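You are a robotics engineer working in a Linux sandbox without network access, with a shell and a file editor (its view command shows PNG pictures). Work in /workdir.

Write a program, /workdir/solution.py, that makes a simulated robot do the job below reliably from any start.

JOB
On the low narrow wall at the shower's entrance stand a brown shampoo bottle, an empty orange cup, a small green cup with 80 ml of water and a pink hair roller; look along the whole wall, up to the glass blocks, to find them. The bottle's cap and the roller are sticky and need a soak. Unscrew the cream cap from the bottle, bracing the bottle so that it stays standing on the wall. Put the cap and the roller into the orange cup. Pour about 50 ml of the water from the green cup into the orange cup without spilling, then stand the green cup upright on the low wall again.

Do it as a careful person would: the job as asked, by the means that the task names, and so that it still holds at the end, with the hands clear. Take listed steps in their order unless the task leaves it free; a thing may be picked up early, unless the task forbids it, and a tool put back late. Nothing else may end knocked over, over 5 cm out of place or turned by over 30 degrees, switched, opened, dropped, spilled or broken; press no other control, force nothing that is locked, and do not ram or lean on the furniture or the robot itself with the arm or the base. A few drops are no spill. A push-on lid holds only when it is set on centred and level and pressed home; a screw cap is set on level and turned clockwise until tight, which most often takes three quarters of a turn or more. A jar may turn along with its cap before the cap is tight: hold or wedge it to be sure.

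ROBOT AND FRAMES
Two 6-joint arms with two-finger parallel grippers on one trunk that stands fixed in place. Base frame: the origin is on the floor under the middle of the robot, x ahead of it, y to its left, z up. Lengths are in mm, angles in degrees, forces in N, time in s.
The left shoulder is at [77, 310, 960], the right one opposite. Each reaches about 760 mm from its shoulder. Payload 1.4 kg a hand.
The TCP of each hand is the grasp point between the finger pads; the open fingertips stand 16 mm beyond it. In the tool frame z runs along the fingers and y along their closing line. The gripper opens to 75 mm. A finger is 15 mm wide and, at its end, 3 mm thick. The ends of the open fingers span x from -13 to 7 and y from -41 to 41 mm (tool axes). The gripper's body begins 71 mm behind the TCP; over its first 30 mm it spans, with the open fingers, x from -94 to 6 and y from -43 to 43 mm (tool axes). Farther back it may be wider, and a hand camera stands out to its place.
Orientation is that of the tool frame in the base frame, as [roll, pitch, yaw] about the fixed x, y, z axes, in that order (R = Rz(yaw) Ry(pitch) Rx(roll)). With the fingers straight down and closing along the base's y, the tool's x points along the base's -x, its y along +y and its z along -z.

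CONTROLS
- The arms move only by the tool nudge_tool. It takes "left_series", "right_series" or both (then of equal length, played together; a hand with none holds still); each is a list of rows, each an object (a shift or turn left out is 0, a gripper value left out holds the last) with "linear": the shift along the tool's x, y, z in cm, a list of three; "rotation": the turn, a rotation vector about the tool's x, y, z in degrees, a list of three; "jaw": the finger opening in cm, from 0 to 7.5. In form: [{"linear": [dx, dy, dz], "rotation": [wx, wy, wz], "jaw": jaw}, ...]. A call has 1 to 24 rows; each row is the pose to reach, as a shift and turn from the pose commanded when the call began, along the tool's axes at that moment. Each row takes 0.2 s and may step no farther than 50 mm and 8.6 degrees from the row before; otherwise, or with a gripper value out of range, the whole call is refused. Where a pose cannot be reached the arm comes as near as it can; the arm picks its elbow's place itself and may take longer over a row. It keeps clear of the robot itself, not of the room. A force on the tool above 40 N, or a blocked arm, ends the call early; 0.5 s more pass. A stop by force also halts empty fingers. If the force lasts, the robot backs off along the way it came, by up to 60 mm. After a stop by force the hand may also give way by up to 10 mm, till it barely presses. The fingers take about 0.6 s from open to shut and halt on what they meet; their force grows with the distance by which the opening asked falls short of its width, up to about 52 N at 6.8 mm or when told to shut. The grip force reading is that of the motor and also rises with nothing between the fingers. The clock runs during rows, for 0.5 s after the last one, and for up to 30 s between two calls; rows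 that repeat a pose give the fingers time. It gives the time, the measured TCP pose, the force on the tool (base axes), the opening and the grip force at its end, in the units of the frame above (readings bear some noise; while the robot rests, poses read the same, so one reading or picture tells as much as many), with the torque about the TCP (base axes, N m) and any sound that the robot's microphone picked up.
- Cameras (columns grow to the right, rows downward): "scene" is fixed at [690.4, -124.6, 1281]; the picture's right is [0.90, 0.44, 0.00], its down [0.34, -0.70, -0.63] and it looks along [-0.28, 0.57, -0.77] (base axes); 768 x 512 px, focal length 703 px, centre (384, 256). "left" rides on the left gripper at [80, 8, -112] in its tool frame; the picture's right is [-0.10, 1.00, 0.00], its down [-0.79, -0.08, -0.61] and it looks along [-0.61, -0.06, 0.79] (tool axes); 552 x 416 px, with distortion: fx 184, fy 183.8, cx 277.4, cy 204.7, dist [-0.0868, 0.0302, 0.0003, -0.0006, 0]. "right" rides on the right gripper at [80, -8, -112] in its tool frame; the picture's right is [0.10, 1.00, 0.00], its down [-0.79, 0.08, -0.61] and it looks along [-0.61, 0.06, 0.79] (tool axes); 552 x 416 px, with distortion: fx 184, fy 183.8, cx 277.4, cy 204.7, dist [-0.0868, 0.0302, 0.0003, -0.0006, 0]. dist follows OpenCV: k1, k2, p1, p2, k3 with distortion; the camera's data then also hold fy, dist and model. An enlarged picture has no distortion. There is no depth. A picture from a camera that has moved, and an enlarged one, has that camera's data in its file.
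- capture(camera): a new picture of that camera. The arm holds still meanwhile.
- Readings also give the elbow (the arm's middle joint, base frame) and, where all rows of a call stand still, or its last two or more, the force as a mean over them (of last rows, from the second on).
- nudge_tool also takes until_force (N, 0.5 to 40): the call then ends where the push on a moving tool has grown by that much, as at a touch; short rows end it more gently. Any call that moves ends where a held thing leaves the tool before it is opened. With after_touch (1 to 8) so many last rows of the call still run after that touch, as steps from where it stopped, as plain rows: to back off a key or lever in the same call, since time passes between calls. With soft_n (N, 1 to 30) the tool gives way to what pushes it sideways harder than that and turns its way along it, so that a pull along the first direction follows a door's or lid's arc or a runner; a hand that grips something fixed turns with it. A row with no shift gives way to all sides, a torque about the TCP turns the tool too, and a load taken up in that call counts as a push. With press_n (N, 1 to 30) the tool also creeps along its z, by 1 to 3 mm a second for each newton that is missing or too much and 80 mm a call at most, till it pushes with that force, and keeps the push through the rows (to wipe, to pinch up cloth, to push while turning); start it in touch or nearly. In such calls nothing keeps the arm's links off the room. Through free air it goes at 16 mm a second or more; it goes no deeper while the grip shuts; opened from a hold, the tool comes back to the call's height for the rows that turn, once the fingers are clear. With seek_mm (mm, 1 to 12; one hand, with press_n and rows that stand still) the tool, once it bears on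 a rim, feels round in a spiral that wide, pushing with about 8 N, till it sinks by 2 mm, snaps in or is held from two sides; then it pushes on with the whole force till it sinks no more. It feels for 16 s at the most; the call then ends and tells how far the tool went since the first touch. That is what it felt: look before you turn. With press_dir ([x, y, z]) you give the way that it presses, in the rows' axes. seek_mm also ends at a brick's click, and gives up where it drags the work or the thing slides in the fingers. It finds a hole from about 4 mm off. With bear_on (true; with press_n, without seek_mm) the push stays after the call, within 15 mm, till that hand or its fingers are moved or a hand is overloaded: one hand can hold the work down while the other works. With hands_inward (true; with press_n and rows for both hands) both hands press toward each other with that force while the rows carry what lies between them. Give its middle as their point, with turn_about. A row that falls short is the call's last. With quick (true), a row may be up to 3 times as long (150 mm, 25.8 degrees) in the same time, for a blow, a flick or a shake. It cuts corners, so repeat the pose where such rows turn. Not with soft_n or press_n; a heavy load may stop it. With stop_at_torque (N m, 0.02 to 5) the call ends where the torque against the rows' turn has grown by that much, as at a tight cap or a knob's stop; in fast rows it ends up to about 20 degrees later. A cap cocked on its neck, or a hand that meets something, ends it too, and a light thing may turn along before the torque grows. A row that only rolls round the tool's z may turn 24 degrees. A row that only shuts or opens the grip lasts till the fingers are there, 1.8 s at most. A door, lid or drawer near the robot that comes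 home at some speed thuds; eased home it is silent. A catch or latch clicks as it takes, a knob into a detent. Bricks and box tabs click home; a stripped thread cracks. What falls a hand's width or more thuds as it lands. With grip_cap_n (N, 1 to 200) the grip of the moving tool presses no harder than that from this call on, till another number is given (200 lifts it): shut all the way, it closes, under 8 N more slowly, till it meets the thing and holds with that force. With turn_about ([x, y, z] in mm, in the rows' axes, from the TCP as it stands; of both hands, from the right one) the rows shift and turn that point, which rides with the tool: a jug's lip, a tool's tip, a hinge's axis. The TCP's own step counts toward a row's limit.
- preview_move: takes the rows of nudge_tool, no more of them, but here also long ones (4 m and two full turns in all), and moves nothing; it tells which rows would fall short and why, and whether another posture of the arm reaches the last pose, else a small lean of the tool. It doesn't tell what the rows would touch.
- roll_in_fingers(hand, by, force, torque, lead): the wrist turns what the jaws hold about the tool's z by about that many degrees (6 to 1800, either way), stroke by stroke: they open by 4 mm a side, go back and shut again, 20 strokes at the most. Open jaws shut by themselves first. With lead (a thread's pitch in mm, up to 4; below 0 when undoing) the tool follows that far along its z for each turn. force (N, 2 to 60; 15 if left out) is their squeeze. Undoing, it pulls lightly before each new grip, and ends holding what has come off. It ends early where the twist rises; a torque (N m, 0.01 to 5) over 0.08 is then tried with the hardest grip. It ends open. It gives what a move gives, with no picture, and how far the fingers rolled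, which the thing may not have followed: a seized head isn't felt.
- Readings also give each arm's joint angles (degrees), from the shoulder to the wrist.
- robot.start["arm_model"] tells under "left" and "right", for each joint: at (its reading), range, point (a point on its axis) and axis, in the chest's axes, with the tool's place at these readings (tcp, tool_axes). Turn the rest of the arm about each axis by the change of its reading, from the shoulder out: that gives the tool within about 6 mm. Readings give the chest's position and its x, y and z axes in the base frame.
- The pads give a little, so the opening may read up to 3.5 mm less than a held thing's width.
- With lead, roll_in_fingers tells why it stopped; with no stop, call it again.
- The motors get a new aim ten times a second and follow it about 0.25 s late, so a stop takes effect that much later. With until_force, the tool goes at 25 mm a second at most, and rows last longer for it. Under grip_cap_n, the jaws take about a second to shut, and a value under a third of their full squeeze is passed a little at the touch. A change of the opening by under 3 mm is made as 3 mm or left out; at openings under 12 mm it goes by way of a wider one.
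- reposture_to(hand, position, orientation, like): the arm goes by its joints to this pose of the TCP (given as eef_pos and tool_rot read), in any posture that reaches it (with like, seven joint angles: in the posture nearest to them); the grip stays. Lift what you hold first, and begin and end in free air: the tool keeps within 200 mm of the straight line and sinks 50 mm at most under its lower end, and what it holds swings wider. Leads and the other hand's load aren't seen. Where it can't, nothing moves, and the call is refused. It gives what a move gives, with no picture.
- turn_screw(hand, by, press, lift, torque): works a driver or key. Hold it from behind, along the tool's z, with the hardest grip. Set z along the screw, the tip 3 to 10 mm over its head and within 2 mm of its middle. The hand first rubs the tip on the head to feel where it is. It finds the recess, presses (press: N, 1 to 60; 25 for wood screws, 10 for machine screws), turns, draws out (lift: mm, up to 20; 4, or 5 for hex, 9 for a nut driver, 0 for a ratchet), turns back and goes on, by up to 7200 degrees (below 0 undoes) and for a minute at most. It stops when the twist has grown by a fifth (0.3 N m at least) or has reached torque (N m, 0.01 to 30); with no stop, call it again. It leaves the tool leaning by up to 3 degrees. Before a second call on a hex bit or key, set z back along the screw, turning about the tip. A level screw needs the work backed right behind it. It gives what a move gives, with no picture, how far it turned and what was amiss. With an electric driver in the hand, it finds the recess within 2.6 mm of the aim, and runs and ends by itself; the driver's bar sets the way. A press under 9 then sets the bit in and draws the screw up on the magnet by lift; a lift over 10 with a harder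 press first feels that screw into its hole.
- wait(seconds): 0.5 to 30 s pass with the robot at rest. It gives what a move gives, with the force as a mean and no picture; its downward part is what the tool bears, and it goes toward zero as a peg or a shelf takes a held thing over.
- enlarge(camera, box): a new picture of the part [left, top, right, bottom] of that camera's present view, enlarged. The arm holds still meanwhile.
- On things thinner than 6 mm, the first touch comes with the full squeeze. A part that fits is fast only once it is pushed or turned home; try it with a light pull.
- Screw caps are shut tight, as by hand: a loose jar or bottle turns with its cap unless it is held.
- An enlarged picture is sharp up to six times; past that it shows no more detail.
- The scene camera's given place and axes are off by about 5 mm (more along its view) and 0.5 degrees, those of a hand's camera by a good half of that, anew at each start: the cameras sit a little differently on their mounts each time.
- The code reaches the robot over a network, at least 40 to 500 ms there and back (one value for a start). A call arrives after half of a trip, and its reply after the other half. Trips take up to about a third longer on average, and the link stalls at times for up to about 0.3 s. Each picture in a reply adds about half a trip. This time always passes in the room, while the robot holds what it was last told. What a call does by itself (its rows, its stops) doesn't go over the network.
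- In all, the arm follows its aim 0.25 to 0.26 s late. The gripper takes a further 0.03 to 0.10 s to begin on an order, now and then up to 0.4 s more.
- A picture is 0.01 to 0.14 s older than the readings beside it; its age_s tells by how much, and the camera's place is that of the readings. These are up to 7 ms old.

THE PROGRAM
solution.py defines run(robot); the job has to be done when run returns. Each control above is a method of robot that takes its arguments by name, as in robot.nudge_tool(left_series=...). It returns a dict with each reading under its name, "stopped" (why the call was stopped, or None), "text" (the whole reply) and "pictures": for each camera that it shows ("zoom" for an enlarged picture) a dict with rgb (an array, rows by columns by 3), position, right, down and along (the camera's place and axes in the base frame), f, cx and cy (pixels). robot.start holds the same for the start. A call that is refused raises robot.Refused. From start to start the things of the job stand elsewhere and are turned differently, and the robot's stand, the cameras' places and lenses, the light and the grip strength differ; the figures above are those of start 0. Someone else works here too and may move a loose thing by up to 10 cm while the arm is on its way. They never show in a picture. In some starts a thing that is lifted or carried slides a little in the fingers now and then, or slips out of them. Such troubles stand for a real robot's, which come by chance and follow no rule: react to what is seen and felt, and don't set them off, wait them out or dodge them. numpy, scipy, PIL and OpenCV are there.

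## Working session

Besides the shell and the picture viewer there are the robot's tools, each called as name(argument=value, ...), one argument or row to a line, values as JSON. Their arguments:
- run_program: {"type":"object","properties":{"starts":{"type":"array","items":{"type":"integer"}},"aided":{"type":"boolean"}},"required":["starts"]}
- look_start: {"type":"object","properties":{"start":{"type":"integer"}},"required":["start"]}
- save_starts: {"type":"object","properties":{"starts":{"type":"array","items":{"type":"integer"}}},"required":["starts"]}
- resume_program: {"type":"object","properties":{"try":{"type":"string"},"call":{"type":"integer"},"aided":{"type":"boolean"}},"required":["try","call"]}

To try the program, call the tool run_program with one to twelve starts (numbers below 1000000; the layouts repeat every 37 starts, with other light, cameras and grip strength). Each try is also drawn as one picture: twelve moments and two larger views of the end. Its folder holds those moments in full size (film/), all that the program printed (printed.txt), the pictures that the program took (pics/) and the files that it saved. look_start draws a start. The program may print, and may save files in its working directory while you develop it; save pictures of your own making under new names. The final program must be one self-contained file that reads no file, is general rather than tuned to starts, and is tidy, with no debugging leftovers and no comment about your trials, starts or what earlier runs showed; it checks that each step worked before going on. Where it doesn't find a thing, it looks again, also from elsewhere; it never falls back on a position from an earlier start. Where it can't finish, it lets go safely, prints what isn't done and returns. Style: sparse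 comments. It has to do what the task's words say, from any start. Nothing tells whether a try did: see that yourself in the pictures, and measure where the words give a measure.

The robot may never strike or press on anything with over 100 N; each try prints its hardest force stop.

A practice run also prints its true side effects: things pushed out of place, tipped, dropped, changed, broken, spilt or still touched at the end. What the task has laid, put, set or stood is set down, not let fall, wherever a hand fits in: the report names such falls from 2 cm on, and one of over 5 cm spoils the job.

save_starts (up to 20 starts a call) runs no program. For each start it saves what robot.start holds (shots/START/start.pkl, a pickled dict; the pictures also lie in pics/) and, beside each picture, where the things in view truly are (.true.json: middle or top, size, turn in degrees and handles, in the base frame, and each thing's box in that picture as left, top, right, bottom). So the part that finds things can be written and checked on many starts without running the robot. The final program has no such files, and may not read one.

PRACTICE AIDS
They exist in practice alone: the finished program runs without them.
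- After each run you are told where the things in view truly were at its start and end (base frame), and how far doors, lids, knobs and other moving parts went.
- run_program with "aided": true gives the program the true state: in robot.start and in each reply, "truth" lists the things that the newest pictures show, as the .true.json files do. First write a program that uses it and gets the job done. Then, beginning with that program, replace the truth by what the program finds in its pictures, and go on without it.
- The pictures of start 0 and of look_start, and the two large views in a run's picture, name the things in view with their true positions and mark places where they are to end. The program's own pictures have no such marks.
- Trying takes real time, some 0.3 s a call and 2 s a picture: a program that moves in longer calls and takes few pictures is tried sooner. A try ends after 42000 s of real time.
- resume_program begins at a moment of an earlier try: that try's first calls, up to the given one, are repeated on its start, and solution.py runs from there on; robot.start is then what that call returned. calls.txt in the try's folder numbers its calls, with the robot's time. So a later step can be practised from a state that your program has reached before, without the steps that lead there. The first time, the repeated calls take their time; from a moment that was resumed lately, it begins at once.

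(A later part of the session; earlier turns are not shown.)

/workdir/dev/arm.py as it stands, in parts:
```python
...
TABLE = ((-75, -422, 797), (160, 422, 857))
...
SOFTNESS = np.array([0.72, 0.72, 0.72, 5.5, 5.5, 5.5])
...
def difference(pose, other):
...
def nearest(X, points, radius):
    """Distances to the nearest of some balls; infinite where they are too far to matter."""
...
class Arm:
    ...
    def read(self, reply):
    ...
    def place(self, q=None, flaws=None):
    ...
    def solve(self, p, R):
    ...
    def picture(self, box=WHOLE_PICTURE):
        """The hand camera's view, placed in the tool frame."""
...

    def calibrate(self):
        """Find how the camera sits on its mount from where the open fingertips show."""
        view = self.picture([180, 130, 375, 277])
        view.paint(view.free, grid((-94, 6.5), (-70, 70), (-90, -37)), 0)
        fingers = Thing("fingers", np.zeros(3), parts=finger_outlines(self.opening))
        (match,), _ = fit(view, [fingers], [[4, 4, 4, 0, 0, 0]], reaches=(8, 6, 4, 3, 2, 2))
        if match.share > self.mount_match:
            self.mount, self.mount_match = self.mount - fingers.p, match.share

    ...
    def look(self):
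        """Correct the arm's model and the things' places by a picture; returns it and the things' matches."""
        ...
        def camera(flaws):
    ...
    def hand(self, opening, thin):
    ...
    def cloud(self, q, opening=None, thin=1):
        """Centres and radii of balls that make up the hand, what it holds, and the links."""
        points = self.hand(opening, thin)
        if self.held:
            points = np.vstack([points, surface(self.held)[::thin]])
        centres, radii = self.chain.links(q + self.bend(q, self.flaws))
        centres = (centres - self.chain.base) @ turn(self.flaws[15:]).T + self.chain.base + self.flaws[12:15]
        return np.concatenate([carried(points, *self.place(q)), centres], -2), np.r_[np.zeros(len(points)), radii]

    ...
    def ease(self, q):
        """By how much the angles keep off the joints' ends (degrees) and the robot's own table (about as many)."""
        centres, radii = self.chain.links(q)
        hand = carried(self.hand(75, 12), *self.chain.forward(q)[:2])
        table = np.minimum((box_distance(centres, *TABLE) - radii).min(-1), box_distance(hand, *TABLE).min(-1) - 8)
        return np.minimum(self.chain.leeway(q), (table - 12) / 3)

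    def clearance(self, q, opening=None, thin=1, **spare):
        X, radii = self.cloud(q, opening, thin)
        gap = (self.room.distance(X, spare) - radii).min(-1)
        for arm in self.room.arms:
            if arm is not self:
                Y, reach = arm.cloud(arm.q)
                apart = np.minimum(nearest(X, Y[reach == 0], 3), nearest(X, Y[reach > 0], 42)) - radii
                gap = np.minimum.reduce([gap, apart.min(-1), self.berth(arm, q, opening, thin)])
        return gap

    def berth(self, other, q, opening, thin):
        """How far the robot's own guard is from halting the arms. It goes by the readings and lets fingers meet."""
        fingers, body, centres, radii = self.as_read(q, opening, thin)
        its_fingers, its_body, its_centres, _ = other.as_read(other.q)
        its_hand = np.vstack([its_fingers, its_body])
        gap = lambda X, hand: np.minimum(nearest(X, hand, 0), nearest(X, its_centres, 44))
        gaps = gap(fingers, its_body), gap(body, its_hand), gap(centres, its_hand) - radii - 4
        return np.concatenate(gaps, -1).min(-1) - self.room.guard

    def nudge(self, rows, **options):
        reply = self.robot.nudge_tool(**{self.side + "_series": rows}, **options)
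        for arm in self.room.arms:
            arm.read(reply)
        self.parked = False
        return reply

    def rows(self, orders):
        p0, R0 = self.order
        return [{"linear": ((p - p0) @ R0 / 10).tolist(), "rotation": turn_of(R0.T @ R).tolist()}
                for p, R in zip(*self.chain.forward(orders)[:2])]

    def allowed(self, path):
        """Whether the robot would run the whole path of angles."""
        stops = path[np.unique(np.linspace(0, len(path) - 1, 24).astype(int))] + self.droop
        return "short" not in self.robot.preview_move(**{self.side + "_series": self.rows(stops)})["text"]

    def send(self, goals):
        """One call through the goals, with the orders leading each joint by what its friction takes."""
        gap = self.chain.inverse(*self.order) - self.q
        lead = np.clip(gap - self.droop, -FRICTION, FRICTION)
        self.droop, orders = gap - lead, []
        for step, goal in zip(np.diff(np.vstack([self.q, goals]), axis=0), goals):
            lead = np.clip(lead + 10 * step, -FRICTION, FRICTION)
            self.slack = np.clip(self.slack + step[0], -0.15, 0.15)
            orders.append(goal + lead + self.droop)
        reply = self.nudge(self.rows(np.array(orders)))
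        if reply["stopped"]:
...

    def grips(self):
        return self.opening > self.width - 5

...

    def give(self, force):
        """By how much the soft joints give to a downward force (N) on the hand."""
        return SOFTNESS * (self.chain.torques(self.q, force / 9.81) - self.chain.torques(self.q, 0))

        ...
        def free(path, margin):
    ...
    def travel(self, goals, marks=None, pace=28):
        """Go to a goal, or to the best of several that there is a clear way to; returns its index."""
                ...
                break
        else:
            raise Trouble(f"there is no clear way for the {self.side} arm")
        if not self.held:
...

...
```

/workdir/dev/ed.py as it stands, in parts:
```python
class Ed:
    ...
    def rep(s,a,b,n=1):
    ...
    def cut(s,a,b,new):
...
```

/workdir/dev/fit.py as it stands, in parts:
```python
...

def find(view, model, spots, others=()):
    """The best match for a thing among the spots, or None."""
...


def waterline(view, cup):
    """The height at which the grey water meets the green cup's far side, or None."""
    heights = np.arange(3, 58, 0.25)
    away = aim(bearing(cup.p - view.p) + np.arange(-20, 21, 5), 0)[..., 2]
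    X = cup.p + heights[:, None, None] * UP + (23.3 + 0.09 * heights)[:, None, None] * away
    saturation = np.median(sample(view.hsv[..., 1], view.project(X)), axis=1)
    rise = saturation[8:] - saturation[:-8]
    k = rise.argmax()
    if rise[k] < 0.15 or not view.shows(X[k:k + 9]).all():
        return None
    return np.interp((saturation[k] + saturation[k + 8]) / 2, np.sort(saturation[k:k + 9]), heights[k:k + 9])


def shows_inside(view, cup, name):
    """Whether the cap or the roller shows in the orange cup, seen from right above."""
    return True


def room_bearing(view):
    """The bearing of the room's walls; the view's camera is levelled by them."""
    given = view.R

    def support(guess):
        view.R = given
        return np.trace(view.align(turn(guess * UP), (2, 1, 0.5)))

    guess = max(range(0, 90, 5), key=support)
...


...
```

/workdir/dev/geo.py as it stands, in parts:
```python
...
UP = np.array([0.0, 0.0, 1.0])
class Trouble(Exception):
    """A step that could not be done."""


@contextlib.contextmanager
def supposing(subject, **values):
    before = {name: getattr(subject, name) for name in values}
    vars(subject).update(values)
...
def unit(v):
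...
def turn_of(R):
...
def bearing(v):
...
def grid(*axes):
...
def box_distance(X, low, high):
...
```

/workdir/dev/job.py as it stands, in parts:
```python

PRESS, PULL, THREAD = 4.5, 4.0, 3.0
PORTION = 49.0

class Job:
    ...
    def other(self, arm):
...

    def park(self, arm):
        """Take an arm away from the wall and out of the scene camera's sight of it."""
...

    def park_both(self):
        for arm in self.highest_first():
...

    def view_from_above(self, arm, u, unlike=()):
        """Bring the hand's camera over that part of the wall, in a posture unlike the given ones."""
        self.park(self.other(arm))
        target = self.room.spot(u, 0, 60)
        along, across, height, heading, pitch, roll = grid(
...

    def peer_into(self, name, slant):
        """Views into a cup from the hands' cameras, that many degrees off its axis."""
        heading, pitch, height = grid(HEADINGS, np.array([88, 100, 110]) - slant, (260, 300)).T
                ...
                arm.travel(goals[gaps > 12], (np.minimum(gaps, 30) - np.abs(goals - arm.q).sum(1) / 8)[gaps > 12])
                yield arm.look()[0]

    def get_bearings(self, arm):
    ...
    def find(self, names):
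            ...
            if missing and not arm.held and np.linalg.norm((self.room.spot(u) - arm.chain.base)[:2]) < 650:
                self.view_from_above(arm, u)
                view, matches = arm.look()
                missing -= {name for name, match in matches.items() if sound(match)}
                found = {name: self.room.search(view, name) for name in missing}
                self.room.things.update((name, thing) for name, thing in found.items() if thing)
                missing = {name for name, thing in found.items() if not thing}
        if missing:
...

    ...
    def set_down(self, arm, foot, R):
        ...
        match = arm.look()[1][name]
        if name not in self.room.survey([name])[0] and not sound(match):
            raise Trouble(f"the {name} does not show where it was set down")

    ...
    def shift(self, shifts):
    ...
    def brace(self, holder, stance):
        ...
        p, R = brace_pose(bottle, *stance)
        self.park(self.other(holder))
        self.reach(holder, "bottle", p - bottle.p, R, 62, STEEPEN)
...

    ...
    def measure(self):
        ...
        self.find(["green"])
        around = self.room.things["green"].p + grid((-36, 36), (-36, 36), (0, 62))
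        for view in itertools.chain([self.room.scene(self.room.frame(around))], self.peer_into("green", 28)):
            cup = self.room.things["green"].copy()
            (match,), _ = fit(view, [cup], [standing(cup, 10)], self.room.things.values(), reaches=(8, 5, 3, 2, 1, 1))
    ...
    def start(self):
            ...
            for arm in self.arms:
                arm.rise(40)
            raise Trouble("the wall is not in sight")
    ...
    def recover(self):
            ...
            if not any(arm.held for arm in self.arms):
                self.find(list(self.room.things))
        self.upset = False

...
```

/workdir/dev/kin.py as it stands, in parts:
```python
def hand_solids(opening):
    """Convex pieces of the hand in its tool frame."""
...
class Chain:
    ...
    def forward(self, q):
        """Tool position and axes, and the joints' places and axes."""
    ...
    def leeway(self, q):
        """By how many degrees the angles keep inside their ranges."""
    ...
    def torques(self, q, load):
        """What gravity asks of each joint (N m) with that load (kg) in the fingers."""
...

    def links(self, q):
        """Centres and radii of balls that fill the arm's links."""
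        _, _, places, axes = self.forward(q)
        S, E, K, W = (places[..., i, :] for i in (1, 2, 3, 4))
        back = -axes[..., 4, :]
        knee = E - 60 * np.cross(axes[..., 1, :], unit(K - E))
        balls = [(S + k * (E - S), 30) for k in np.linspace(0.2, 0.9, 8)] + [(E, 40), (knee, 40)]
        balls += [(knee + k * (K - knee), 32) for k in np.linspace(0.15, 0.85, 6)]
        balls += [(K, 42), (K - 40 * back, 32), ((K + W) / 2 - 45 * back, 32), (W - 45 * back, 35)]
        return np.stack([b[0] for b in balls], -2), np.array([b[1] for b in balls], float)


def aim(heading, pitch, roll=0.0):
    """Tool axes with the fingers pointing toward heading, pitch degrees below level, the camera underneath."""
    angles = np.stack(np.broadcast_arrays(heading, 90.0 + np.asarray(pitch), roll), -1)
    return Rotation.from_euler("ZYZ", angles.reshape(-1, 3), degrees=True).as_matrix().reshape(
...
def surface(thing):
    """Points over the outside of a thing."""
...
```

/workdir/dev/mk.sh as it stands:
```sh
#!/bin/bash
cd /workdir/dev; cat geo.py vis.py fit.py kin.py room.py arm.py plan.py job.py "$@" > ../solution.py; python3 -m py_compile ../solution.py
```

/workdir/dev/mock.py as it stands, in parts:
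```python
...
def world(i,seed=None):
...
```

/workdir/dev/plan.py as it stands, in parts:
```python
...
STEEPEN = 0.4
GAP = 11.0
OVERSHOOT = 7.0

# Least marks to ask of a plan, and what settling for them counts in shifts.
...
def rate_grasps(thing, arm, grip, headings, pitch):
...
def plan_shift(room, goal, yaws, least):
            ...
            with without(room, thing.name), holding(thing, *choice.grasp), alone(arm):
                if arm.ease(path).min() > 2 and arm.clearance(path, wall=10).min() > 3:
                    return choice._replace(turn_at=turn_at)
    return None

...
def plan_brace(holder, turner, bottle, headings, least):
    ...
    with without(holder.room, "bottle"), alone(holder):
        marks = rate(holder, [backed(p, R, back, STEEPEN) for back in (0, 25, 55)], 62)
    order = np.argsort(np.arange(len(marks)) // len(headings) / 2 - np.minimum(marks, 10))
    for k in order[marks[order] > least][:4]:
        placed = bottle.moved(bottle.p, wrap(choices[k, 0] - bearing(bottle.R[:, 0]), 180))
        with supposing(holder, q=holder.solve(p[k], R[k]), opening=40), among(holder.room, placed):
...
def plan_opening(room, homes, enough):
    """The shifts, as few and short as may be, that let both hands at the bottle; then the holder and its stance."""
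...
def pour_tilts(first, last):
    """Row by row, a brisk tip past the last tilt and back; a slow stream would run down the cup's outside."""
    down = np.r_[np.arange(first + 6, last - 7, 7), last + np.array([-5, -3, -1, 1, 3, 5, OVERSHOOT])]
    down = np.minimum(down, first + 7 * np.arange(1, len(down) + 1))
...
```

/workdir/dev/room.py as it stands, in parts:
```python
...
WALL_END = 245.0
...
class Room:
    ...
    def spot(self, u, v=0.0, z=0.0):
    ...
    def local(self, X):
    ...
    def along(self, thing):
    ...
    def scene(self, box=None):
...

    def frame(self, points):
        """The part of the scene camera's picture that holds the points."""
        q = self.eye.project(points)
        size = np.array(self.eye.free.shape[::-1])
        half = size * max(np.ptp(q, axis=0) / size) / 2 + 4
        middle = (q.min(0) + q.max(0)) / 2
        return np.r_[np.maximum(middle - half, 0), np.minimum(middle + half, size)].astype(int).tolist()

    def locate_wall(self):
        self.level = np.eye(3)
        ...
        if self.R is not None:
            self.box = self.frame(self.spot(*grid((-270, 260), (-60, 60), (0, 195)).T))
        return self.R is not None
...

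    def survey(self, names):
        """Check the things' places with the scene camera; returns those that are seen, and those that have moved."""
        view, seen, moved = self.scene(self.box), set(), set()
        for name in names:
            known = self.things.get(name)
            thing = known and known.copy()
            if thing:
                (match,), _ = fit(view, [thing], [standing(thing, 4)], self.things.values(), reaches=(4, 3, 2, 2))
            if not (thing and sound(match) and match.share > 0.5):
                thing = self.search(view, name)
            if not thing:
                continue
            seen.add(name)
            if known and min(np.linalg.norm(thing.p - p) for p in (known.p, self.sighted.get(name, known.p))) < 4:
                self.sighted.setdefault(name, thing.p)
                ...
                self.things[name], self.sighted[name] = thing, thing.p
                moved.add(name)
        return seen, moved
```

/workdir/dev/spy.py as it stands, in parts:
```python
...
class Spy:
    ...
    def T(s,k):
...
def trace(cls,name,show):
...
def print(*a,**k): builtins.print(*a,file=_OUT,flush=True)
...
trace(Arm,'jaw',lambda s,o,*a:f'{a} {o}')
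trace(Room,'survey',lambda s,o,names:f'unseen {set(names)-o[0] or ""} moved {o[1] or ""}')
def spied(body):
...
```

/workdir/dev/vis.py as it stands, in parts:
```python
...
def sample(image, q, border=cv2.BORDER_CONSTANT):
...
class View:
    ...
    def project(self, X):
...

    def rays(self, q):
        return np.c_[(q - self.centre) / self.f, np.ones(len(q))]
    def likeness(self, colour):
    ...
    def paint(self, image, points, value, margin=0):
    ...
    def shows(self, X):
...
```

```bash
cd /workdir/dev; python3 - <<'E'
import pickle,numpy as np,glob
for d in sorted(glob.glob('/workdir/runs/031_*')):
    start,log=pickle.load(open(d+'/log.pkl','rb')); last={}
    for i,(n,kw,o) in enumerate(log):
        hands=[np.array(o[k]) for k in('left_eef_pos','right_eef_pos') if k in o] or hands if i else []
        for t in o.get('truth',[]) or []:
            c=np.array(t.get('centre',[0,0,0])); k=t['name']
            if k in last and np.linalg.norm(c-last[k])>6 and c[2]<700 and hands and min(np.linalg.norm(h-c) for h in hands)>130 and 'cap' not in k: print(d[-11:],i+1,k,last[k],c)
            last[k]=c
E
grep -B6 -A1 "moved: " ../runs/031_start3/trace.txt | cut -c1-170 | tail -9; grep -h in_cup ../runs/031_*/trace.txt | cut -c1-80; for r in ../runs/031_*; do echo $r $(grep in_cup $r/trace.txt | sed 's/^\[\([0-9]*\).*/\1/'); done
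```

```text
031_start18 322 shampoo bottle [494. -63. 522.] [ 535. -175.   50.]
[264 382s cpu0.0] r jaw (62,) 62.2
CK 266 after open_bottle
  !! 267 preview_move None ['right hand would fall short: row 24 (row 24: joint 4 at its end (1 is at the shoulder); short by 4.0 mm and 0.0 degrees; no clear posture rea
  !! 268 preview_move None ['right hand would fall short: row 24 (row 24: joint 4 at its end (1 is at the shoulder); short by 4.0 mm and 0.0 degrees; no clear posture rea
[271 398s cpu2.1] r travel q [37. 10. 84. 84.  0.  0.] err [4.05, 2.98, -2.77, -0.71, -1.58, 4.56]
[272 398s cpu0.2]  survey unseen  moved {'bottle'}
Trouble: moved: bottle
[274 400s cpu0.2]  survey unseen  moved 
[206 306s cpu0.3]  in_cup cap True cap[348, 86, 456] y163 t0
[255 394s cpu0.3]  in_cup cap True cap[353, -135, 456] y-101 t0
[348 506s cpu0.3]  in_cup roller True roller[360, -139, 497] y-36 t6
[352 525s cpu0.3]  in_cup cap True cap[315, -168, 456] y159 t0
[402 585s cpu0.2]  in_cup roller True roller[317, -167, 497] y129 t0
[295 423s cpu0.3]  in_cup cap True cap[348, 90, 456] y42 t0
[387 537s cpu0.2]  in_cup roller True roller[343, 91, 497] y9 t0
[370 642s cpu0.2]  in_cup cap True cap[358, 72, 456] y158 t0
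../runs/031_start1 206
../runs/031_start16 255 348
../runs/031_start18 352 402
../runs/031_start29
../runs/031_start3 295 387
../runs/031_start7 370
```

```bash
cd /workdir/dev; cat > t10.py <<'E'
import pickle,cv2,numpy as np
ims=[]
for run,calls in (('1',[206]),('16',[255,348]),('18',[352,402]),('3',[295,387]),('7',[370])):
    start,log=pickle.load(open(f'/workdir/runs/031_start{run}/log.pkl','rb')); V={v[0]:v for v in pickle.load(open(f'/workdir/runs/031_start{run}/views.pkl','rb'))}
    for c in calls:
        p=list(log[c-1][2]['pictures'].values())[0]; im=cv2.imdecode(p['rgb'],1)[...,::-1]; _,P,R,_,things=V[c]
        cup=[t for t in things if t[0]=='orange'][0][1]+[0,0,60]; d=(cup-P)@R; u,v=(d[:2]/d[2]*p['f']+[p['cx'],p['cy']]).astype(int); h=int(60*p['f']/d[2])
        ims.append(cv2.resize(im[v-h:v+h,u-h:u+h],(240,240),interpolation=cv2.INTER_CUBIC)); print(im.shape,h,d.round())
cv2.imwrite('/tmp/p.png',np.vstack([np.hstack(ims[:4]),np.hstack(ims[4:])]))
E
python3 t10.py
```

```text
(417, 552, 3) 60 [  7. -94. 171.]
(417, 552, 3) 57 [   8. -148.  179.]
(417, 552, 3) 57 [   6. -149.  181.]
(417, 552, 3) 57 [  10. -152.  179.]
(417, 552, 3) 57 [  12. -153.  179.]
(417, 552, 3) 55 [ -12. -150.  186.]
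(417, 552, 3) 56 [ -14. -151.  185.]
(417, 552, 3) 49 [  -7. -111.  211.]
```

View /tmp/p.png

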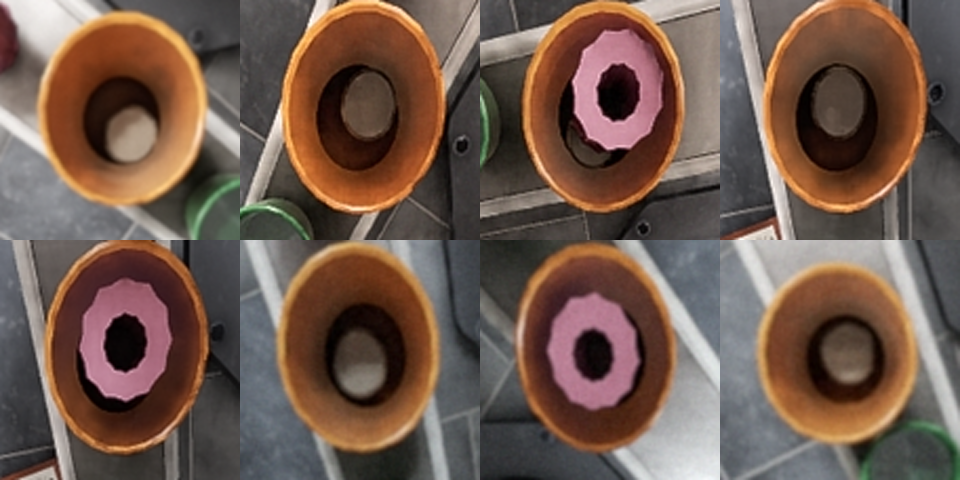

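```bash
cd /workdir/dev; cat ed.py; mkdir -p old/v2; cp geo.py vis.py fit.py kin.py room.py arm.py plan.py job.py spy.py old/v2/; cat > /tmp/e.py <<'E'
from ed import Ed
with Ed('kin.py') as e:
    e.cut('    def links(self, q):','\n\ndef aim(','''    def links(self, q):
        """Centres and radii of balls that fill the arm's links, as wide as the robot's own guard takes them."""
        _, _, places, axes = self.forward(q)
        S, E, K, W = (places[..., i, :] for i in (1, 2, 3, 4))
        left, back = axes[..., 1, :], -axes[..., 4, :]
        knee = E - 55 * np.cross(left, unit(K - E))
        housings = (E, 20, 40), (knee + 0.15 * (K - knee), 45, 43), (knee + 0.29 * (K - knee), 18, 34), (K, 9, 43)
        balls = [(centre + side * half * left, radius) for centre, half, radius in housings for side in (1, -1)]
        balls += [(S + k * (E - S), 39) for k in np.linspace(0.25, 0.85, 6)] + [(knee, 36)]
        balls += [(knee + k * (K - knee), 37) for k in np.linspace(0.43, 0.85, 4)]
        balls += [((K + W) / 2 - 45 * back, 33), (W - 30 * back, 37), (W - 59 * back, 39)]
        return np.stack([b[0] for b in balls], -2), np.array([b[1] for b in balls], float)
''')
with Ed('arm.py') as e:
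    e.rep("np.r_[np.zeros(len(points)), radii]","np.r_[np.zeros(len(points)), radii - 3]")
    e.rep('''        table = np.minimum((box_distance(centres, *TABLE) - radii).min(-1), box_distance(hand, *TABLE).min(-1) - 8)
        return np.minimum(self.chain.leeway(q), (table - 12) / 3)''','''        table = np.minimum((box_distance(centres, *TABLE) - radii).min(-1), box_distance(hand, *TABLE).min(-1) - 16)
        return np.minimum(self.chain.leeway(q), (table - 2) / 2)''')
    e.rep("nearest(X, Y[reach > 0], 42)","nearest(X, Y[reach > 0], 39)")
    e.rep("nearest(X, its_centres, 44)","nearest(X, its_centres, 42)")
    e.rep("- radii - 4\n","- radii\n")
    e.cut('    def rows(self, orders):','    def allowed(','''    def rows(self, orders):
        (p0, R0), (p, R) = self.order, self.chain.forward(orders)[:2]
        turns = turn_of(R0.T @ R)
        for before, after in itertools.pairwise(turns):
            if np.linalg.norm(after - before) > 180:
                after -= 360 * unit(after)
        return [{"linear": shift.tolist(), "rotation": vector.tolist()} for shift, vector in zip((p - p0) @ R0 / 10, turns)]

''')
    e.cut('        reply = self.nudge(self.rows(np.array(orders)))','    def grips(','''        leap = difference(self.chain.forward(orders[0]), self.order)
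        if np.linalg.norm(leap[:3]) > 45 or np.linalg.norm(leap[3:]) > 8.4:
            self.command(np.linspace(self.q + gap, orders[0], 13)[1:])
        self.command(np.array(orders))
        if self.held and not self.grips():
            raise Trouble(f"the {self.held.name} slipped from the fingers")

    def command(self, orders):
        reply = self.nudge(self.rows(orders))
        if "out of reach" in reply["text"]:
            self.order = self.chain.forward(self.q + self.droop)[:2]
            self.room.guard += 4 * ("other arm" in reply["text"])
            raise Trouble(f"the {self.side} arm fell short of its goal")
        self.order = self.chain.forward(orders[-1])[:2]
        if np.abs(orders[-1] - self.q - self.droop).max() > 7:
            raise Trouble(f"something holds the {self.side} arm back")

''')
    e.rep('''            arm.read(reply)
        self.parked = False
        return reply
''','''            arm.read(reply)
            if reply["stopped"]:
                arm.order, arm.droop, arm.push = arm.chain.forward(arm.q)[:2], np.zeros(6), 0.0
        self.parked = False
        if reply["stopped"]:
            raise Trouble(f"the {self.side} arm was stopped: {reply['stopped']}")
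        return reply
''')
    e.rep('''    def give(self, force):
        """By how much the soft joints give to a downward force (N) on the hand."""
        return SOFTNESS * (self.chain.torques(self.q, force / 9.81) - self.chain.torques(self.q, 0))''','''    def give(self, force, q=None):
        """By how much the soft joints give to a downward force (N) on the hand."""
        q = self.q if q is None else q
        return SOFTNESS * (self.chain.torques(q, force / 9.81) - self.chain.torques(q, 0))''')
    e.rep('''    def calibrate(self):''','''    def closeup(self, points):
        """An enlarged view of the points, placed in the room."""
        whole = self.look()[0]
        view, (p, R) = self.picture(whole.frame(points)), self.place()
        for solid in hand_solids(self.opening):
            view.paint(view.free, solid, 0, 5)
        view.p, view.R = p + R @ view.p, R @ view.R
        return view

    def calibrate(self):''')
with Ed('vis.py') as e:
    e.rep('''    def rays(self, q):''','''    def frame(self, points):
        """The part of the picture that holds the points."""
        q, size = self.project(points), np.array(self.free.shape[::-1]) - 1
        half = np.minimum(size * max(np.ptp(q, axis=0) / size) / 2 + 4, size / 2)
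        middle = np.clip((q.min(0) + q.max(0)) / 2, half, size - half)
        return np.r_[middle - half, middle + half].astype(int).tolist()

    def rays(self, q):''')
with Ed('room.py') as e:
    e.cut('    def frame(self, points):','    def locate_wall','')
    e.rep("self.box = self.frame(","self.box = view.frame(")
with Ed('fit.py') as e:
    e.cut('def waterline(','def room_bearing','''def waterline(view, cup):
    """The height at which the grey water meets the green cup's far side, or None."""
    heights = np.arange(3, 58, 0.25)
    away = aim(bearing(cup.p - view.p) + np.arange(-20, 21, 5), 0)[..., 2]
    X = cup.p + heights[:, None, None] * UP + (23.3 + 0.09 * heights)[:, None, None] * away
    at_rim = X + (view.p - X) * (cup.p[2] + 60 - X[..., 2:]) / (view.p[2] - X[..., 2:])
    open_to_view = np.linalg.norm((at_rim - cup.p)[..., :2], axis=-1).max(1) < 26
    heights, X = heights[open_to_view], X[open_to_view]
    saturation = np.median(sample(view.hsv[..., 1], view.project(X)), axis=1)
    rise = saturation[8:] - saturation[:-8]
    k = rise.argmax()
    if rise[k] < 0.15 or not view.shows(X[k:k + 9]).all():
        return None
    return np.interp((saturation[k] + saturation[k + 8]) / 2, np.sort(saturation[k:k + 9]), heights[k:k + 9])


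def shows_inside(view, cup, name):
    """Whether the roller, or the cap as a pale patch on the floor, shows in the orange cup from right above."""
    disc = grid(np.arange(-24, 25), np.arange(-24, 25), [24])
    q = view.project(cup.p + disc[np.hypot(*disc[:, :2].T) < 24])
    _, saturation, value = sample(view.hsv, q).T
    like = sample(view.likeness("pink"), q) if name == "roller" else (saturation < 0.52) & (value > 30)
    return like.mean() > 0.15


''')
with Ed('plan.py') as e:
    e.rep("GAP = 11.0\n","GAP = 11.0\nPRESS = 4.5\n")
    e.rep("OVERSHOOT = 7.0","OVERSHOOT = 9.0")
    e.rep("np.array([-5, -3, -1, 1, 3, 5, OVERSHOOT])]","np.linspace(-4, OVERSHOOT, 7)]")
    e.rep('''for back in (0, 25, 55)], 62)
''','''for back in (0, 25, 55)], 62)
    q = holder.solve(p, R)
    marks[holder.ease(q + holder.give(PRESS, q)) < 1.5] = -1
''')
with Ed('job.py') as e:
    e.rep("PRESS, PULL, THREAD = 4.5, 4.0, 3.0","PULL, THREAD = 4.0, 3.0")
    e.rep("PORTION = 49.0","PORTION = 50.0")
    e.cut('    def park(self, arm):','    def park_both','''    def park(self, arm, beside=None):
        """Take an arm away from the wall, the scene camera's sight of it, and the other arm at the angles beside."""
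        def gaps(q):
            with supposing(self.other(arm), q=self.other(arm).q if beside is None else beside):
                return arm.clearance(q, thin=4)

        if arm.parked and (beside is None or gaps(arm.q) > 30):
            return
        outward = 1 if arm is self.left else -1
        swing, reach, height, pitch, roll = grid(
            np.arange(-50, 41, 15), (170, 220, 270), (880, 950, 1020), (90, 60), (-60, 0, 60)).T
        p = np.c_[arm.chain.base[:2] + reach[:, None] * aim(outward * swing, 0)[:, :2, 2], height]
        goals = arm.solve(p, aim(outward * swing, pitch, roll))
        good = (arm.ease(goals) > 5) & (self.room.local(p)[:, 0] < WALL_END - 60)
        goals, swing = goals[good], swing[good]
        X, radii = arm.cloud(goals, thin=6)
        wall = self.room.spot(*grid(np.arange(-250, 250, 30), [0], (0, 100, 190)).T)
        sight = cKDTree(np.linspace(wall, self.room.eye.p, 30).reshape(-1, 3)).query(X)[0] - radii
        work = box_distance(self.room.local(X), (-330, -110, 0), (WALL_END, 110, 420)) - radii
        gap = np.minimum(arm.clearance(goals, thin=4), gaps(goals))
        arm.travel(goals, 3 * np.minimum(gap, 55) + np.minimum(sight.min(1), 60) + np.minimum(work.min(1), 80)
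                   + np.minimum(swing, 0) - np.abs(goals - arm.q).sum(1) / 20)
        arm.parked = True

''')
    e.rep('''        """Views into a cup from the hands' cameras, that many degrees off its axis."""''','''        """Close views into a cup from the hands' cameras, that many degrees off its axis."""''')
    e.rep("                yield arm.look()[0]\n","                yield arm.closeup(surface(self.room.things[name]))\n")
    e.cut('    def survey(self, names):','    def find(','''    def survey(self, names):
        """Look with the scene camera. Where someone has moved a thing to is its place from then on."""
        before, seen = dict(self.room.things), self.room.survey(names)
        moved = {name: np.linalg.norm(self.room.things[name].p - before[name].p) for name in seen & before.keys()}
        self.homes.update((name, self.room.things[name]) for name in self.homes if moved.get(name, 0) > 15)
        return seen, [name for name in moved if moved[name] > 8]

    def watch(self):
        seen, moved = self.survey(list(self.room.things))
        if moved:
            raise Trouble(f"moved: {', '.join(moved)}")
        return seen

''')
    e.rep('''                self.view_from_above(arm, u)
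                view, matches = arm.look()
''','''                try:
                    self.view_from_above(arm, u)
                except NoWay:
                    continue
                view, matches = arm.look()
''')
    e.rep('''        self.park(self.other(arm))
        self.reach(arm, name, grip.height''','''        self.park(self.other(arm), arm.solve(self.room.things[name].p + grip.height * UP, aim(heading, pitch)))
        self.reach(arm, name, grip.height''')
    e.rep("self.park(self.other(holder))","self.park(self.other(holder), holder.solve(p, R))")
    e.rep("if name not in self.room.survey([name])[0] and","if name not in self.room.survey([name]) and")
    e.rep('''        around = self.room.things["green"].p + grid((-36, 36), (-36, 36), (0, 62))
        for view in itertools.chain([self.room.scene(self.room.frame(around))], self.peer_into("green", 28)):
''','''        from_afar = self.room.scene(self.room.eye.frame(surface(self.room.things["green"])))
        for view in itertools.chain([from_afar], self.peer_into("green", 28)):
''')
    e.rep("arm.rise(40)","arm.rise(60)")
    e.rep('''                self.find(list(self.room.things))
''','''                with contextlib.suppress(Trouble):
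                    self.find(list(self.room.things))
''')
with Ed('geo.py') as e:
    e.rep('''    """A step that could not be done."""
''','''    """A step that could not be done."""


class NoWay(Trouble):
    """A goal that an arm has no clear way to."""
''')
with Ed('arm.py') as e:
    e.rep('raise Trouble(f"there is no clear way','raise NoWay(f"there is no clear way')
with Ed('room.py') as e:
    e.rep("returns those that are seen, and those that have moved.","returns those that are seen.")
    e.rep("view, seen, moved = self.scene(self.box), set(), set()","view, seen = self.scene(self.box), set()")
    e.rep('''                moved.add(name)
        return seen, moved''','''        return seen''')
with Ed('spy.py') as e:
    e.rep("trace(Room,'survey',lambda s,o,names:f'unseen {set(names)-o[0] or \"\"} moved {o[1] or \"\"}')","trace(Job,'survey',lambda s,o,names:f'unseen {set(names)-o[0] or \"\"} moved {o[1] or \"\"}')")
E
PYTHONPATH=. python3 /tmp/e.py && ./mk.sh spy.py && (timeout 560 python3 t_all.py $(seq 0 2 36) > /tmp/a.txt & timeout 560 python3 t_all.py $(seq 1 2 31) 35 > /tmp/b.txt; wait; sort -n /tmp/a.txt /tmp/b.txt)
```

```text
class Ed:
    def __init__(s,f): s.f=f; s.s=open(f).read()
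    def rep(s,a,b,n=1):
        assert s.s.count(a)==n,(s.s.count(a),a); s.s=s.s.replace(a,b); return s
    def cut(s,a,b,new):
        i=s.s.index(a); j=s.s.index(b,i) if b else len(s.s); s.s=s.s[:i]+new+s.s[j:]; return s
    def __enter__(s): return s
    def __exit__(s,t,*a):
        if t is None: open(s.f,'w').write(s.s)
0 g-15>25 l58/0/70 m18; o-127>-50 l66/70/90 m17; b210>-128 l31/40/40 LIFT m7; BRACE r 80 15 122  b-128>184 l68/-10/50 LIFT m-2; ROL l37/0/74 o-50>-89 l66/70/90 m17; POUR l58/300/30 300 0 9s
1 b86>64 l31/10/90 m20; BRACE r 68 25 130  ROL l37/220/74 o-104>-125 l66/330/90 m17; POUR l58/340/100 20 180 8s
2 o-83>-107 l66/320/90 m17; g28>-33 l58/60/90 m20; b195>40 l31/300/130 m17; BRACE r 74 25 130  b40>195 l41/254/130 m10; ROL l37/230/74 POUR l58/50/110 50 180 4s
3 g11>-57 l58/40/90 m20; b191>16 l31/270/130 m18; BRACE r 68 22 126  b16>176 l41/68/50 m10; ROL l37/240/74 POUR l58/30/100 30 180 6s
4 r-136>-160 r37/310/90 m20; o-40>-96 l66/310/90 m17; g46>-21 l58/320/100 m7; b121>76 l31/290/90 m18; BRACE r 71 22 126  b76>121 l41/71/90 m16; ROL l37/260/74 POUR l58/240/50 240 0 g-21>34 l58/50/90 m7; o-96>-40 l66/310/90 m17; 23s
5 o-30>-83 l66/340/90 m17; g85>-9 l58/340/90 m18; b176>64 l31/250/120 m18; BRACE r 70 20 120  b64>176 l41/-110/120 m16; ROL l37/0/74 POUR l58/250/40 250 0 g-9>44 l58/60/90 m19; o-83>-30 l66/310/90 m17; 14s
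6 r-161>-172 l37/20/90 m20; o-11>-108 l66/310/90 m17; g76>-33 l58/330/100 m12; b171>40 l31/320/110 m18; BRACE r 72 22 126  b40>171 l41/-108/120 m15; ROL l37/260/74 POUR l58/250/50 250 0 g-33>63 l58/60/100 m18; o-108>-11 l66/310/90 m17; 13s
7 o-13>-84 l66/320/90 m17; g71>-9 l58/340/90 m18; b161>64 l31/320/90 m18; BRACE r 70 22 126  b64>161 l41/70/60 m9; ROL l37/0/74 POUR l58/50/110 40 180 g-9>62 l58/60/90 m18; o-84>-13 l66/300/90 m17; 15s
8 r-118>-172 l37/220/90 m20; o-23>-108 l66/310/90 m17; g65>-33 l58/330/100 m14; b157>40 l31/330/90 m18; BRACE r 72 22 126  b40>157 l41/252/90 m16; ROL l37/260/74 POUR l58/250/50 250 0 g-33>51 l58/60/90 m18; o-108>-23 l66/300/90 m17; 8s
9 r-126>-172 l37/230/90 m20; o-34>-107 l66/310/90 m17; g52>-33 l58/80/90 m19; b207>40 l31/270/130 m18; BRACE r 72 22 126  b40>207 l41/-108/130 m8; ROL l37/260/74 POUR l58/250/50 250 0 g-33>41 l58/60/90 m20; o-107>-34 l66/310/90 m17; 9s
10 o-61>-97 l66/320/90 m17; g56>-9 l58/330/90 m18; b162>64 l31/330/90 m19; BRACE r 73 22 126  b64>162 l41/253/110 m17; ROL l37/0/74 POUR l58/30/100 30 180 5s
11 r-132>-176 l37/10/90 m20; o-29>-98 l66/330/90 m17; g58>-9 l58/10/90 m19; b195>64 l31/280/130 m17; BRACE r 73 22 126  b64>195 l41/253/130 m14; ROL l37/240/74 POUR l58/30/100 30 180 g-9>46 l58/40/100 m20; o-98>-29 l66/300/90 m17; 9s
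12 r-125>-147 l37/250/90 m20; o-47>-83 l66/310/90 m17; g78>-9 l58/330/100 m13; b154>64 l31/320/90 m18; BRACE r 73 22 126  b64>154 l68/343/110 m6; ROL l37/260/74 POUR l58/50/110 50 180 8s
13 o-127>-134 l66/330/90 m17; g12>-45 l58/330/90 m18; b109>28 l31/260/90 m20; BRACE r 76 28 134  b28>109 l41/-104/90 m18; ROL l37/220/74 POUR l58/30/120 30 180 16s
14 g-34>17 l58/80/90 m20; b168>-56 l31/320/110 LIFT m19; BRACE r 74 20 120  b-56>168 l41/-106/120 LIFT m16; ROL l37/240/74 POUR l58/270/90 270 180 16s
15 r-148>-159 l37/220/90 m20; o-52>-96 l66/310/90 m17; g40>-21 l58/330/100 m5; b121>52 l31/290/90 m19; BRACE r 72 22 126  b52>121 l41/252/90 m17; ROL l37/260/74 POUR l58/90/90 30 180 g-21>22 l58/50/90 m5; o-96>-52 l66/300/90 m17; 11s
16 g88>38 l58/0/40 m13; b188>112 l31/30/40 m16; BRACE r 11 15 95  b112>188 r41/11/30 m13; ROL r37/50/74 POUR r58/90/90 90 180 11s
17 o-61>-50 l66/280/90 m17; b177>-128 l31/30/50 LIFT m17; BRACE r 65 15 122  b-128>177 l41/65/40 LIFT m14; ROL l37/0/74 POUR l58/310/30 290 0 6s
18 b158>124 l31/40/60 m17; BRACE l -15 15 95  b124>158 r41/345/60 m15; ROL r37/60/74 POUR r58/320/100 320 180 6s
19 o-88>-97 l66/20/90 m17; g41>-9 l58/10/90 m19; b166>64 l31/320/90 m18; BRACE r 73 22 126  b64>166 l68/-17/120 m6; ROL l37/0/74 POUR l58/30/100 30 180 7s
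20 b205>172 r41/53/40 m14; BRACE r 11 15 95  b172>205 r41/11/30 m11; ROL r37/80/74 POUR r58/310/60 310 0 8s
21 r-118>-148 r37/310/90 m20; o-46>-84 l66/310/90 m17; g50>-9 l58/340/90 m18; b152>64 l31/330/90 m19; BRACE r 70 20 120  b64>152 l41/-110/110 m16; ROL l37/260/74 POUR l58/50/100 40 180 11s
22 o-54>-108 l66/320/90 m17; g86>-33 l58/340/110 m16; b180>40 l31/260/120 m18; BRACE r 72 25 130  b40>180 l41/-108/130 m11; ROL l37/240/74 POUR l58/250/50 250 0 g-33>20 l58/60/90 m20; o-108>-54 l66/310/90 m17; 8s
23 g-29>-57 l58/10/110 m10; b76>16 l31/40/90 m19; BRACE r 66 22 126  b16>76 l41/66/90 m17; ROL l37/0/74 POUR l58/40/110 40 180 10s
24 r-118>-160 l37/260/90 m20; o-49>-96 l66/310/90 m17; g71>-21 l58/340/90 m18; b185>52 l31/280/120 m18; BRACE r 72 22 126  b52>185 l41/252/120 m14; ROL l37/260/74 POUR l58/250/50 250 0 g-21>25 l58/70/90 m20; o-96>-49 l66/310/90 m17; 8s
25 o-91>-107 l66/330/90 m17; g23>-33 l58/20/90 m19; b165>40 l31/330/90 m19; BRACE r 69 25 130  b40>165 l41/69/60 m16; ROL l37/220/74 POUR l58/50/110 50 180 4s
26 BRACE r 21 20 80  ROL r37/0/74 o-30>-43 r66/330/90 m17; POUR r58/300/100 320 180 4s
27 o-79>-83 l66/30/90 m17; g15>-9 l58/80/70 m9; b131>64 l31/0/90 m18; BRACE r 63 25 130  b64>131 l41/243/90 m16; ROL l37/0/74 POUR l58/80/70 60 0 7s
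28 b146>88 l31/310/90 m20; BRACE r 84 20 120  b88>146 l41/-96/110 m17; ROL l37/240/74 POUR l58/260/90 260 180 4s
29 b126>100 l31/300/90 m20; BRACE r 70 20 110  ROL r37/90/74 POUR r58/160/100 120 180 6s
30 o-91>-108 l66/330/90 m17; g51>-33 l58/340/90 m18; b152>40 l31/340/90 m19; BRACE r 74 25 130  b40>152 l41/74/60 m12; ROL l37/60/74 POUR l58/50/110 50 180 4s
31 o-38>-83 l66/350/90 m17; g66>-9 l58/340/90 m18; b176>64 l31/260/120 m18; BRACE r 73 22 126  b64>176 l41/253/120 m16; ROL l37/0/74 POUR l58/50/110 50 180 g-9>37 l58/60/90 m19; o-83>-38 l66/310/90 m17; 6s
32 g-21>-33 l58/80/80 m17; b116>40 l31/0/90 m19; BRACE r 67 25 130  b40>116 l41/67/90 m17; ROL l37/220/74 POUR l58/40/110 40 180 5s
34 b209>112 l31/240/130 m4; BRACE r 75 15 122  b112>194 l68/345/120 m-1; ROL l37/240/74 POUR l58/30/100 30 180 5s
35 o-45>-60 l66/310/90 m17; g80>63 l58/0/90 m20; b189>136 l31/260/120 m12; BRACE r 77 15 122  b136>189 l68/-13/120 m4; ROL l37/250/74 POUR l58/20/100 20 180 11s
36 r-108>-160 l37/250/90 m20; o-38>-96 l66/310/90 m17; g98>-21 l58/330/90 m14; b181>52 l31/270/120 m18; BRACE r 74 25 130  b52>181 l68/-16/120 m6; ROL l37/260/74 POUR l58/50/110 50 180 g-21>37 l58/90/90 m20; o-96>-38 l66/40/90 m17; 4s
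```

```bash
cd /workdir/dev; cat > t33.py <<'E'
from mock import *
import signal,traceback
room,L,Rr=world(33,0); homes={k:room.things[k] for k in('bottle','orange')}
print({k:room.local(t.p).round().tolist() for k,t in room.things.items()},room.origin,bearing(room.R[:,0]),bearing(room.things['bottle'].R[:,0]))
_ps=plan_shift; n=collections.Counter()
def plan_shift(room,goal,yaws,least):
    t=time.time(); o=_ps(room,goal,yaws,least); n[goal.name,round(room.along(goal)),least,o is not None]+=1; return o
def h(*a): raise Trouble('time')
signal.signal(signal.SIGALRM,h); signal.alarm(60)
try: s,hd,st=plan_opening(room,homes,4); print(hd.side,st,[(x.goal.name,room.along(x.goal)) for x in s])
except Trouble as e: print(e)
print(list(n.items())[:40])
for name in 'green','bottle':
  for arm in L,Rr:
    for grip,hs,_ in grips(room.things[name],True):
        H,P=grid(hs,grip.pitches).T; m=rate_grasps(room.things[name],arm,grip,H,P); print(name,arm.side,grip.width,m.max().round(1),H[m.argmax()],P[m.argmax()])
E
python3 t33.py
```

```text
{'green': [115.0, -16.0, 0.0], 'roller': [-111.0, -15.0, 0.0], 'orange': [4.0, 9.0, 0.0], 'bottle': [210.0, 18.0, 0.0]} [410. -84. 440.] 45.0 -134.0
time
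[]
green left 58 6.4 340.0 60.0
green right 58 16.5 70.0 60.0
bottle left 31 15.8 220.0 130.0
bottle left 41 15.1 46.0 30.0
bottle left 68 -1.0 -44.0 90.0
bottle right 31 11.3 40.0 40.0
bottle right 41 16.2 46.0 30.0
bottle right 68 -1.0 -44.0 90.0
```

```bash
cd /workdir/dev; cat > t33.py <<'E'
from mock import *
import signal,traceback
room,L,Rr=world(33,0); homes={k:room.things[k] for k in('bottle','orange')}
_pb=plan_brace; n=collections.Counter(); T=collections.Counter()
def plan_brace(holder,turner,bottle,headings,least):
    t=time.time(); o=_pb(holder,turner,bottle,headings,least); k=holder.side[0],round(room.along(bottle)),least,len(room.things),o is not None; n[k]+=1; T[k]+=time.time()-t; return o
def h(*a): raise Trouble('time')
signal.signal(signal.SIGALRM,h); signal.alarm(60)
try: s,hd,st=plan_opening(room,homes,4); print(hd.side,st,[(x.goal.name,room.along(x.goal)) for x in s])
except Trouble as e: print(e)
print(' | '.join(f'{k} {n[k]} {T[k]:.1f}' for k in n if k[3] or k[4]))
print(sum(T.values()))
E
python3 t33.py
```

```text
time

0
```

```bash
cd /workdir/dev; sed -i 's/^def h(\*a)/import mock; mock.plan_brace=plan_brace\n_ps=plan_shift; m=collections.Counter()\ndef ps(room,goal,yaws,least):\n    o=_ps(room,goal,yaws,least); m[goal.name,round(room.along(goal)),least,o is not None]+=1; return o\nmock.plan_shift=ps\ndef h(*a)/' t33.py; echo 'print(list(m.items())[:30])' >> t33.py; python3 t33.py
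```

```text
time
('l', 210, 4, 4, False) 3 0.1 | ('r', 210, 4, 4, False) 3 0.0 | ('r', 160, 7, 0, True) 1 0.2 | ('r', 160, 7, 4, True) 11 1.2 | ('r', 148, 7, 0, True) 1 0.1 | ('r', 148, 7, 4, True) 9 1.0 | ('r', 136, 7, 0, True) 1 0.2 | ('r', 136, 7, 4, True) 8 1.4 | ('r', 124, 7, 0, True) 1 0.1 | ('r', 124, 7, 4, True) 6 0.6 | ('r', 160, 3.5, 0, True) 1 0.1 | ('r', 160, 3.5, 4, True) 4 0.4 | ('r', 112, 7, 0, True) 1 0.1 | ('r', 112, 7, 4, True) 4 0.8 | ('l', 100, 7, 0, True) 1 0.1 | ('l', 100, 7, 4, True) 4 0.5 | ('r', 100, 7, 0, True) 1 0.2 | ('r', 100, 7, 4, False) 3 1.1 | ('l', 88, 7, 0, True) 1 0.1 | ('l', 88, 7, 4, True) 3 0.4 | ('r', 148, 3.5, 0, True) 1 0.1 | ('r', 148, 3.5, 4, True) 3 0.3 | ('r', 136, 3.5, 0, True) 1 0.1 | ('r', 136, 3.5, 4, True) 2 0.2 | ('r', 124, 3.5, 0, True) 1 0.1 | ('r', 124, 3.5, 4, True) 1 0.1 | ('l', 112, 3.5, 0, True) 1 0.1 | ('l', 112, 3.5, 4, True) 1 0.1 | ('r', 88, 7, 0, True) 1 0.1 | ('r', 88, 7, 4, False) 1 0.4 | ('l', 76, 7, 0, True) 1 0.1 | ('l', 76, 7, 4, True) 1 0.2
13.625000238418579
[(('green', 86, 7, False), 2), (('orange', -3, 7, True), 1), (('orange', -1, 7, True), 1), (('green', 74, 7, False), 2), (('orange', -13, 7, True), 2), (('green', 62, 7, False), 2), (('orange', -15, 7, True), 1), (('orange', -27, 7, True), 2), (('green', 62, 7, True), 4), (('bottle', 160, 7, False), 7), (('orange', -25, 7, True), 2), (('green', 50, 7, False), 2), (('bottle', 136, 7, False), 6), (('green', 86, 3.5, True), 2), (('bottle', 160, 3.5, False), 4), (('orange', -38, 7, True), 2), (('green', 37, 7, False), 1), (('orange', -37, 7, True), 2), (('green', 38, 7, False), 3), (('orange', -50, 7, True), 3), (('green', 25, 7, False), 1), (('orange', -49, 7, True), 1), (('green', 26, 7, False), 2), (('orange', -36, 7, True), 1), (('orange', -48,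 7, True), 1), (('orange', -3, 3.5, True), 1), (('orange', -1, 3.5, True), 1), (('green', 74, 3.5, False), 1), (('orange', -13, 3.5, True), 2), (('green', 62, 3.5, True), 4)]
```

```bash
cd /workdir/dev; cat > /tmp/e.py <<'E'
from ed import Ed
with Ed('plan.py') as e:
    e.rep('''                if arm.ease(path).min() > 2 and arm.clearance(path, wall=10).min() > 3:
                    return choice._replace(turn_at=turn_at)
''','''                gaps = arm.clearance(path, wall=10)
            if arm.ease(path).min() > 2 and gaps.min() > min(3, gaps[0] - 0.5):
                return choice._replace(turn_at=turn_at)
''')
E
PYTHONPATH=. python3 /tmp/e.py; timeout 300 python3 t_all.py 33 0 34 9; ./mk.sh spy.py e8.py
```

```text
33 o4>-27 r66/320/90 m17; g115>62 l58/0/40 m3; b210>160 r41/46/30 m10; BRACE r 16 10 110  b160>195 r41/16/40 m15; ROL r37/40/74 POUR r58/70/60 120 0 8s
0 g-15>25 l58/0/70 m18; o-127>-50 l66/70/90 m17; b210>-128 l31/40/40 LIFT m7; BRACE r 80 15 122  b-128>184 l68/-10/50 LIFT m-2; ROL l37/0/74 o-50>-89 l66/70/90 m17; POUR l58/300/30 300 0 8s
34 b209>112 l31/240/130 m4; BRACE r 75 15 122  b112>194 l68/345/120 m-1; ROL l37/240/74 POUR l58/30/100 30 180 5s
9 r-126>-172 l37/230/90 m20; o-34>-107 l66/310/90 m17; g52>-33 l58/80/90 m19; b207>40 l31/270/130 m18; BRACE r 72 22 126  b40>207 l41/-108/130 m8; ROL l37/260/74 POUR l58/250/50 250 0 g-33>41 l58/60/90 m20; o-107>-34 l66/310/90 m17; 9s
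```

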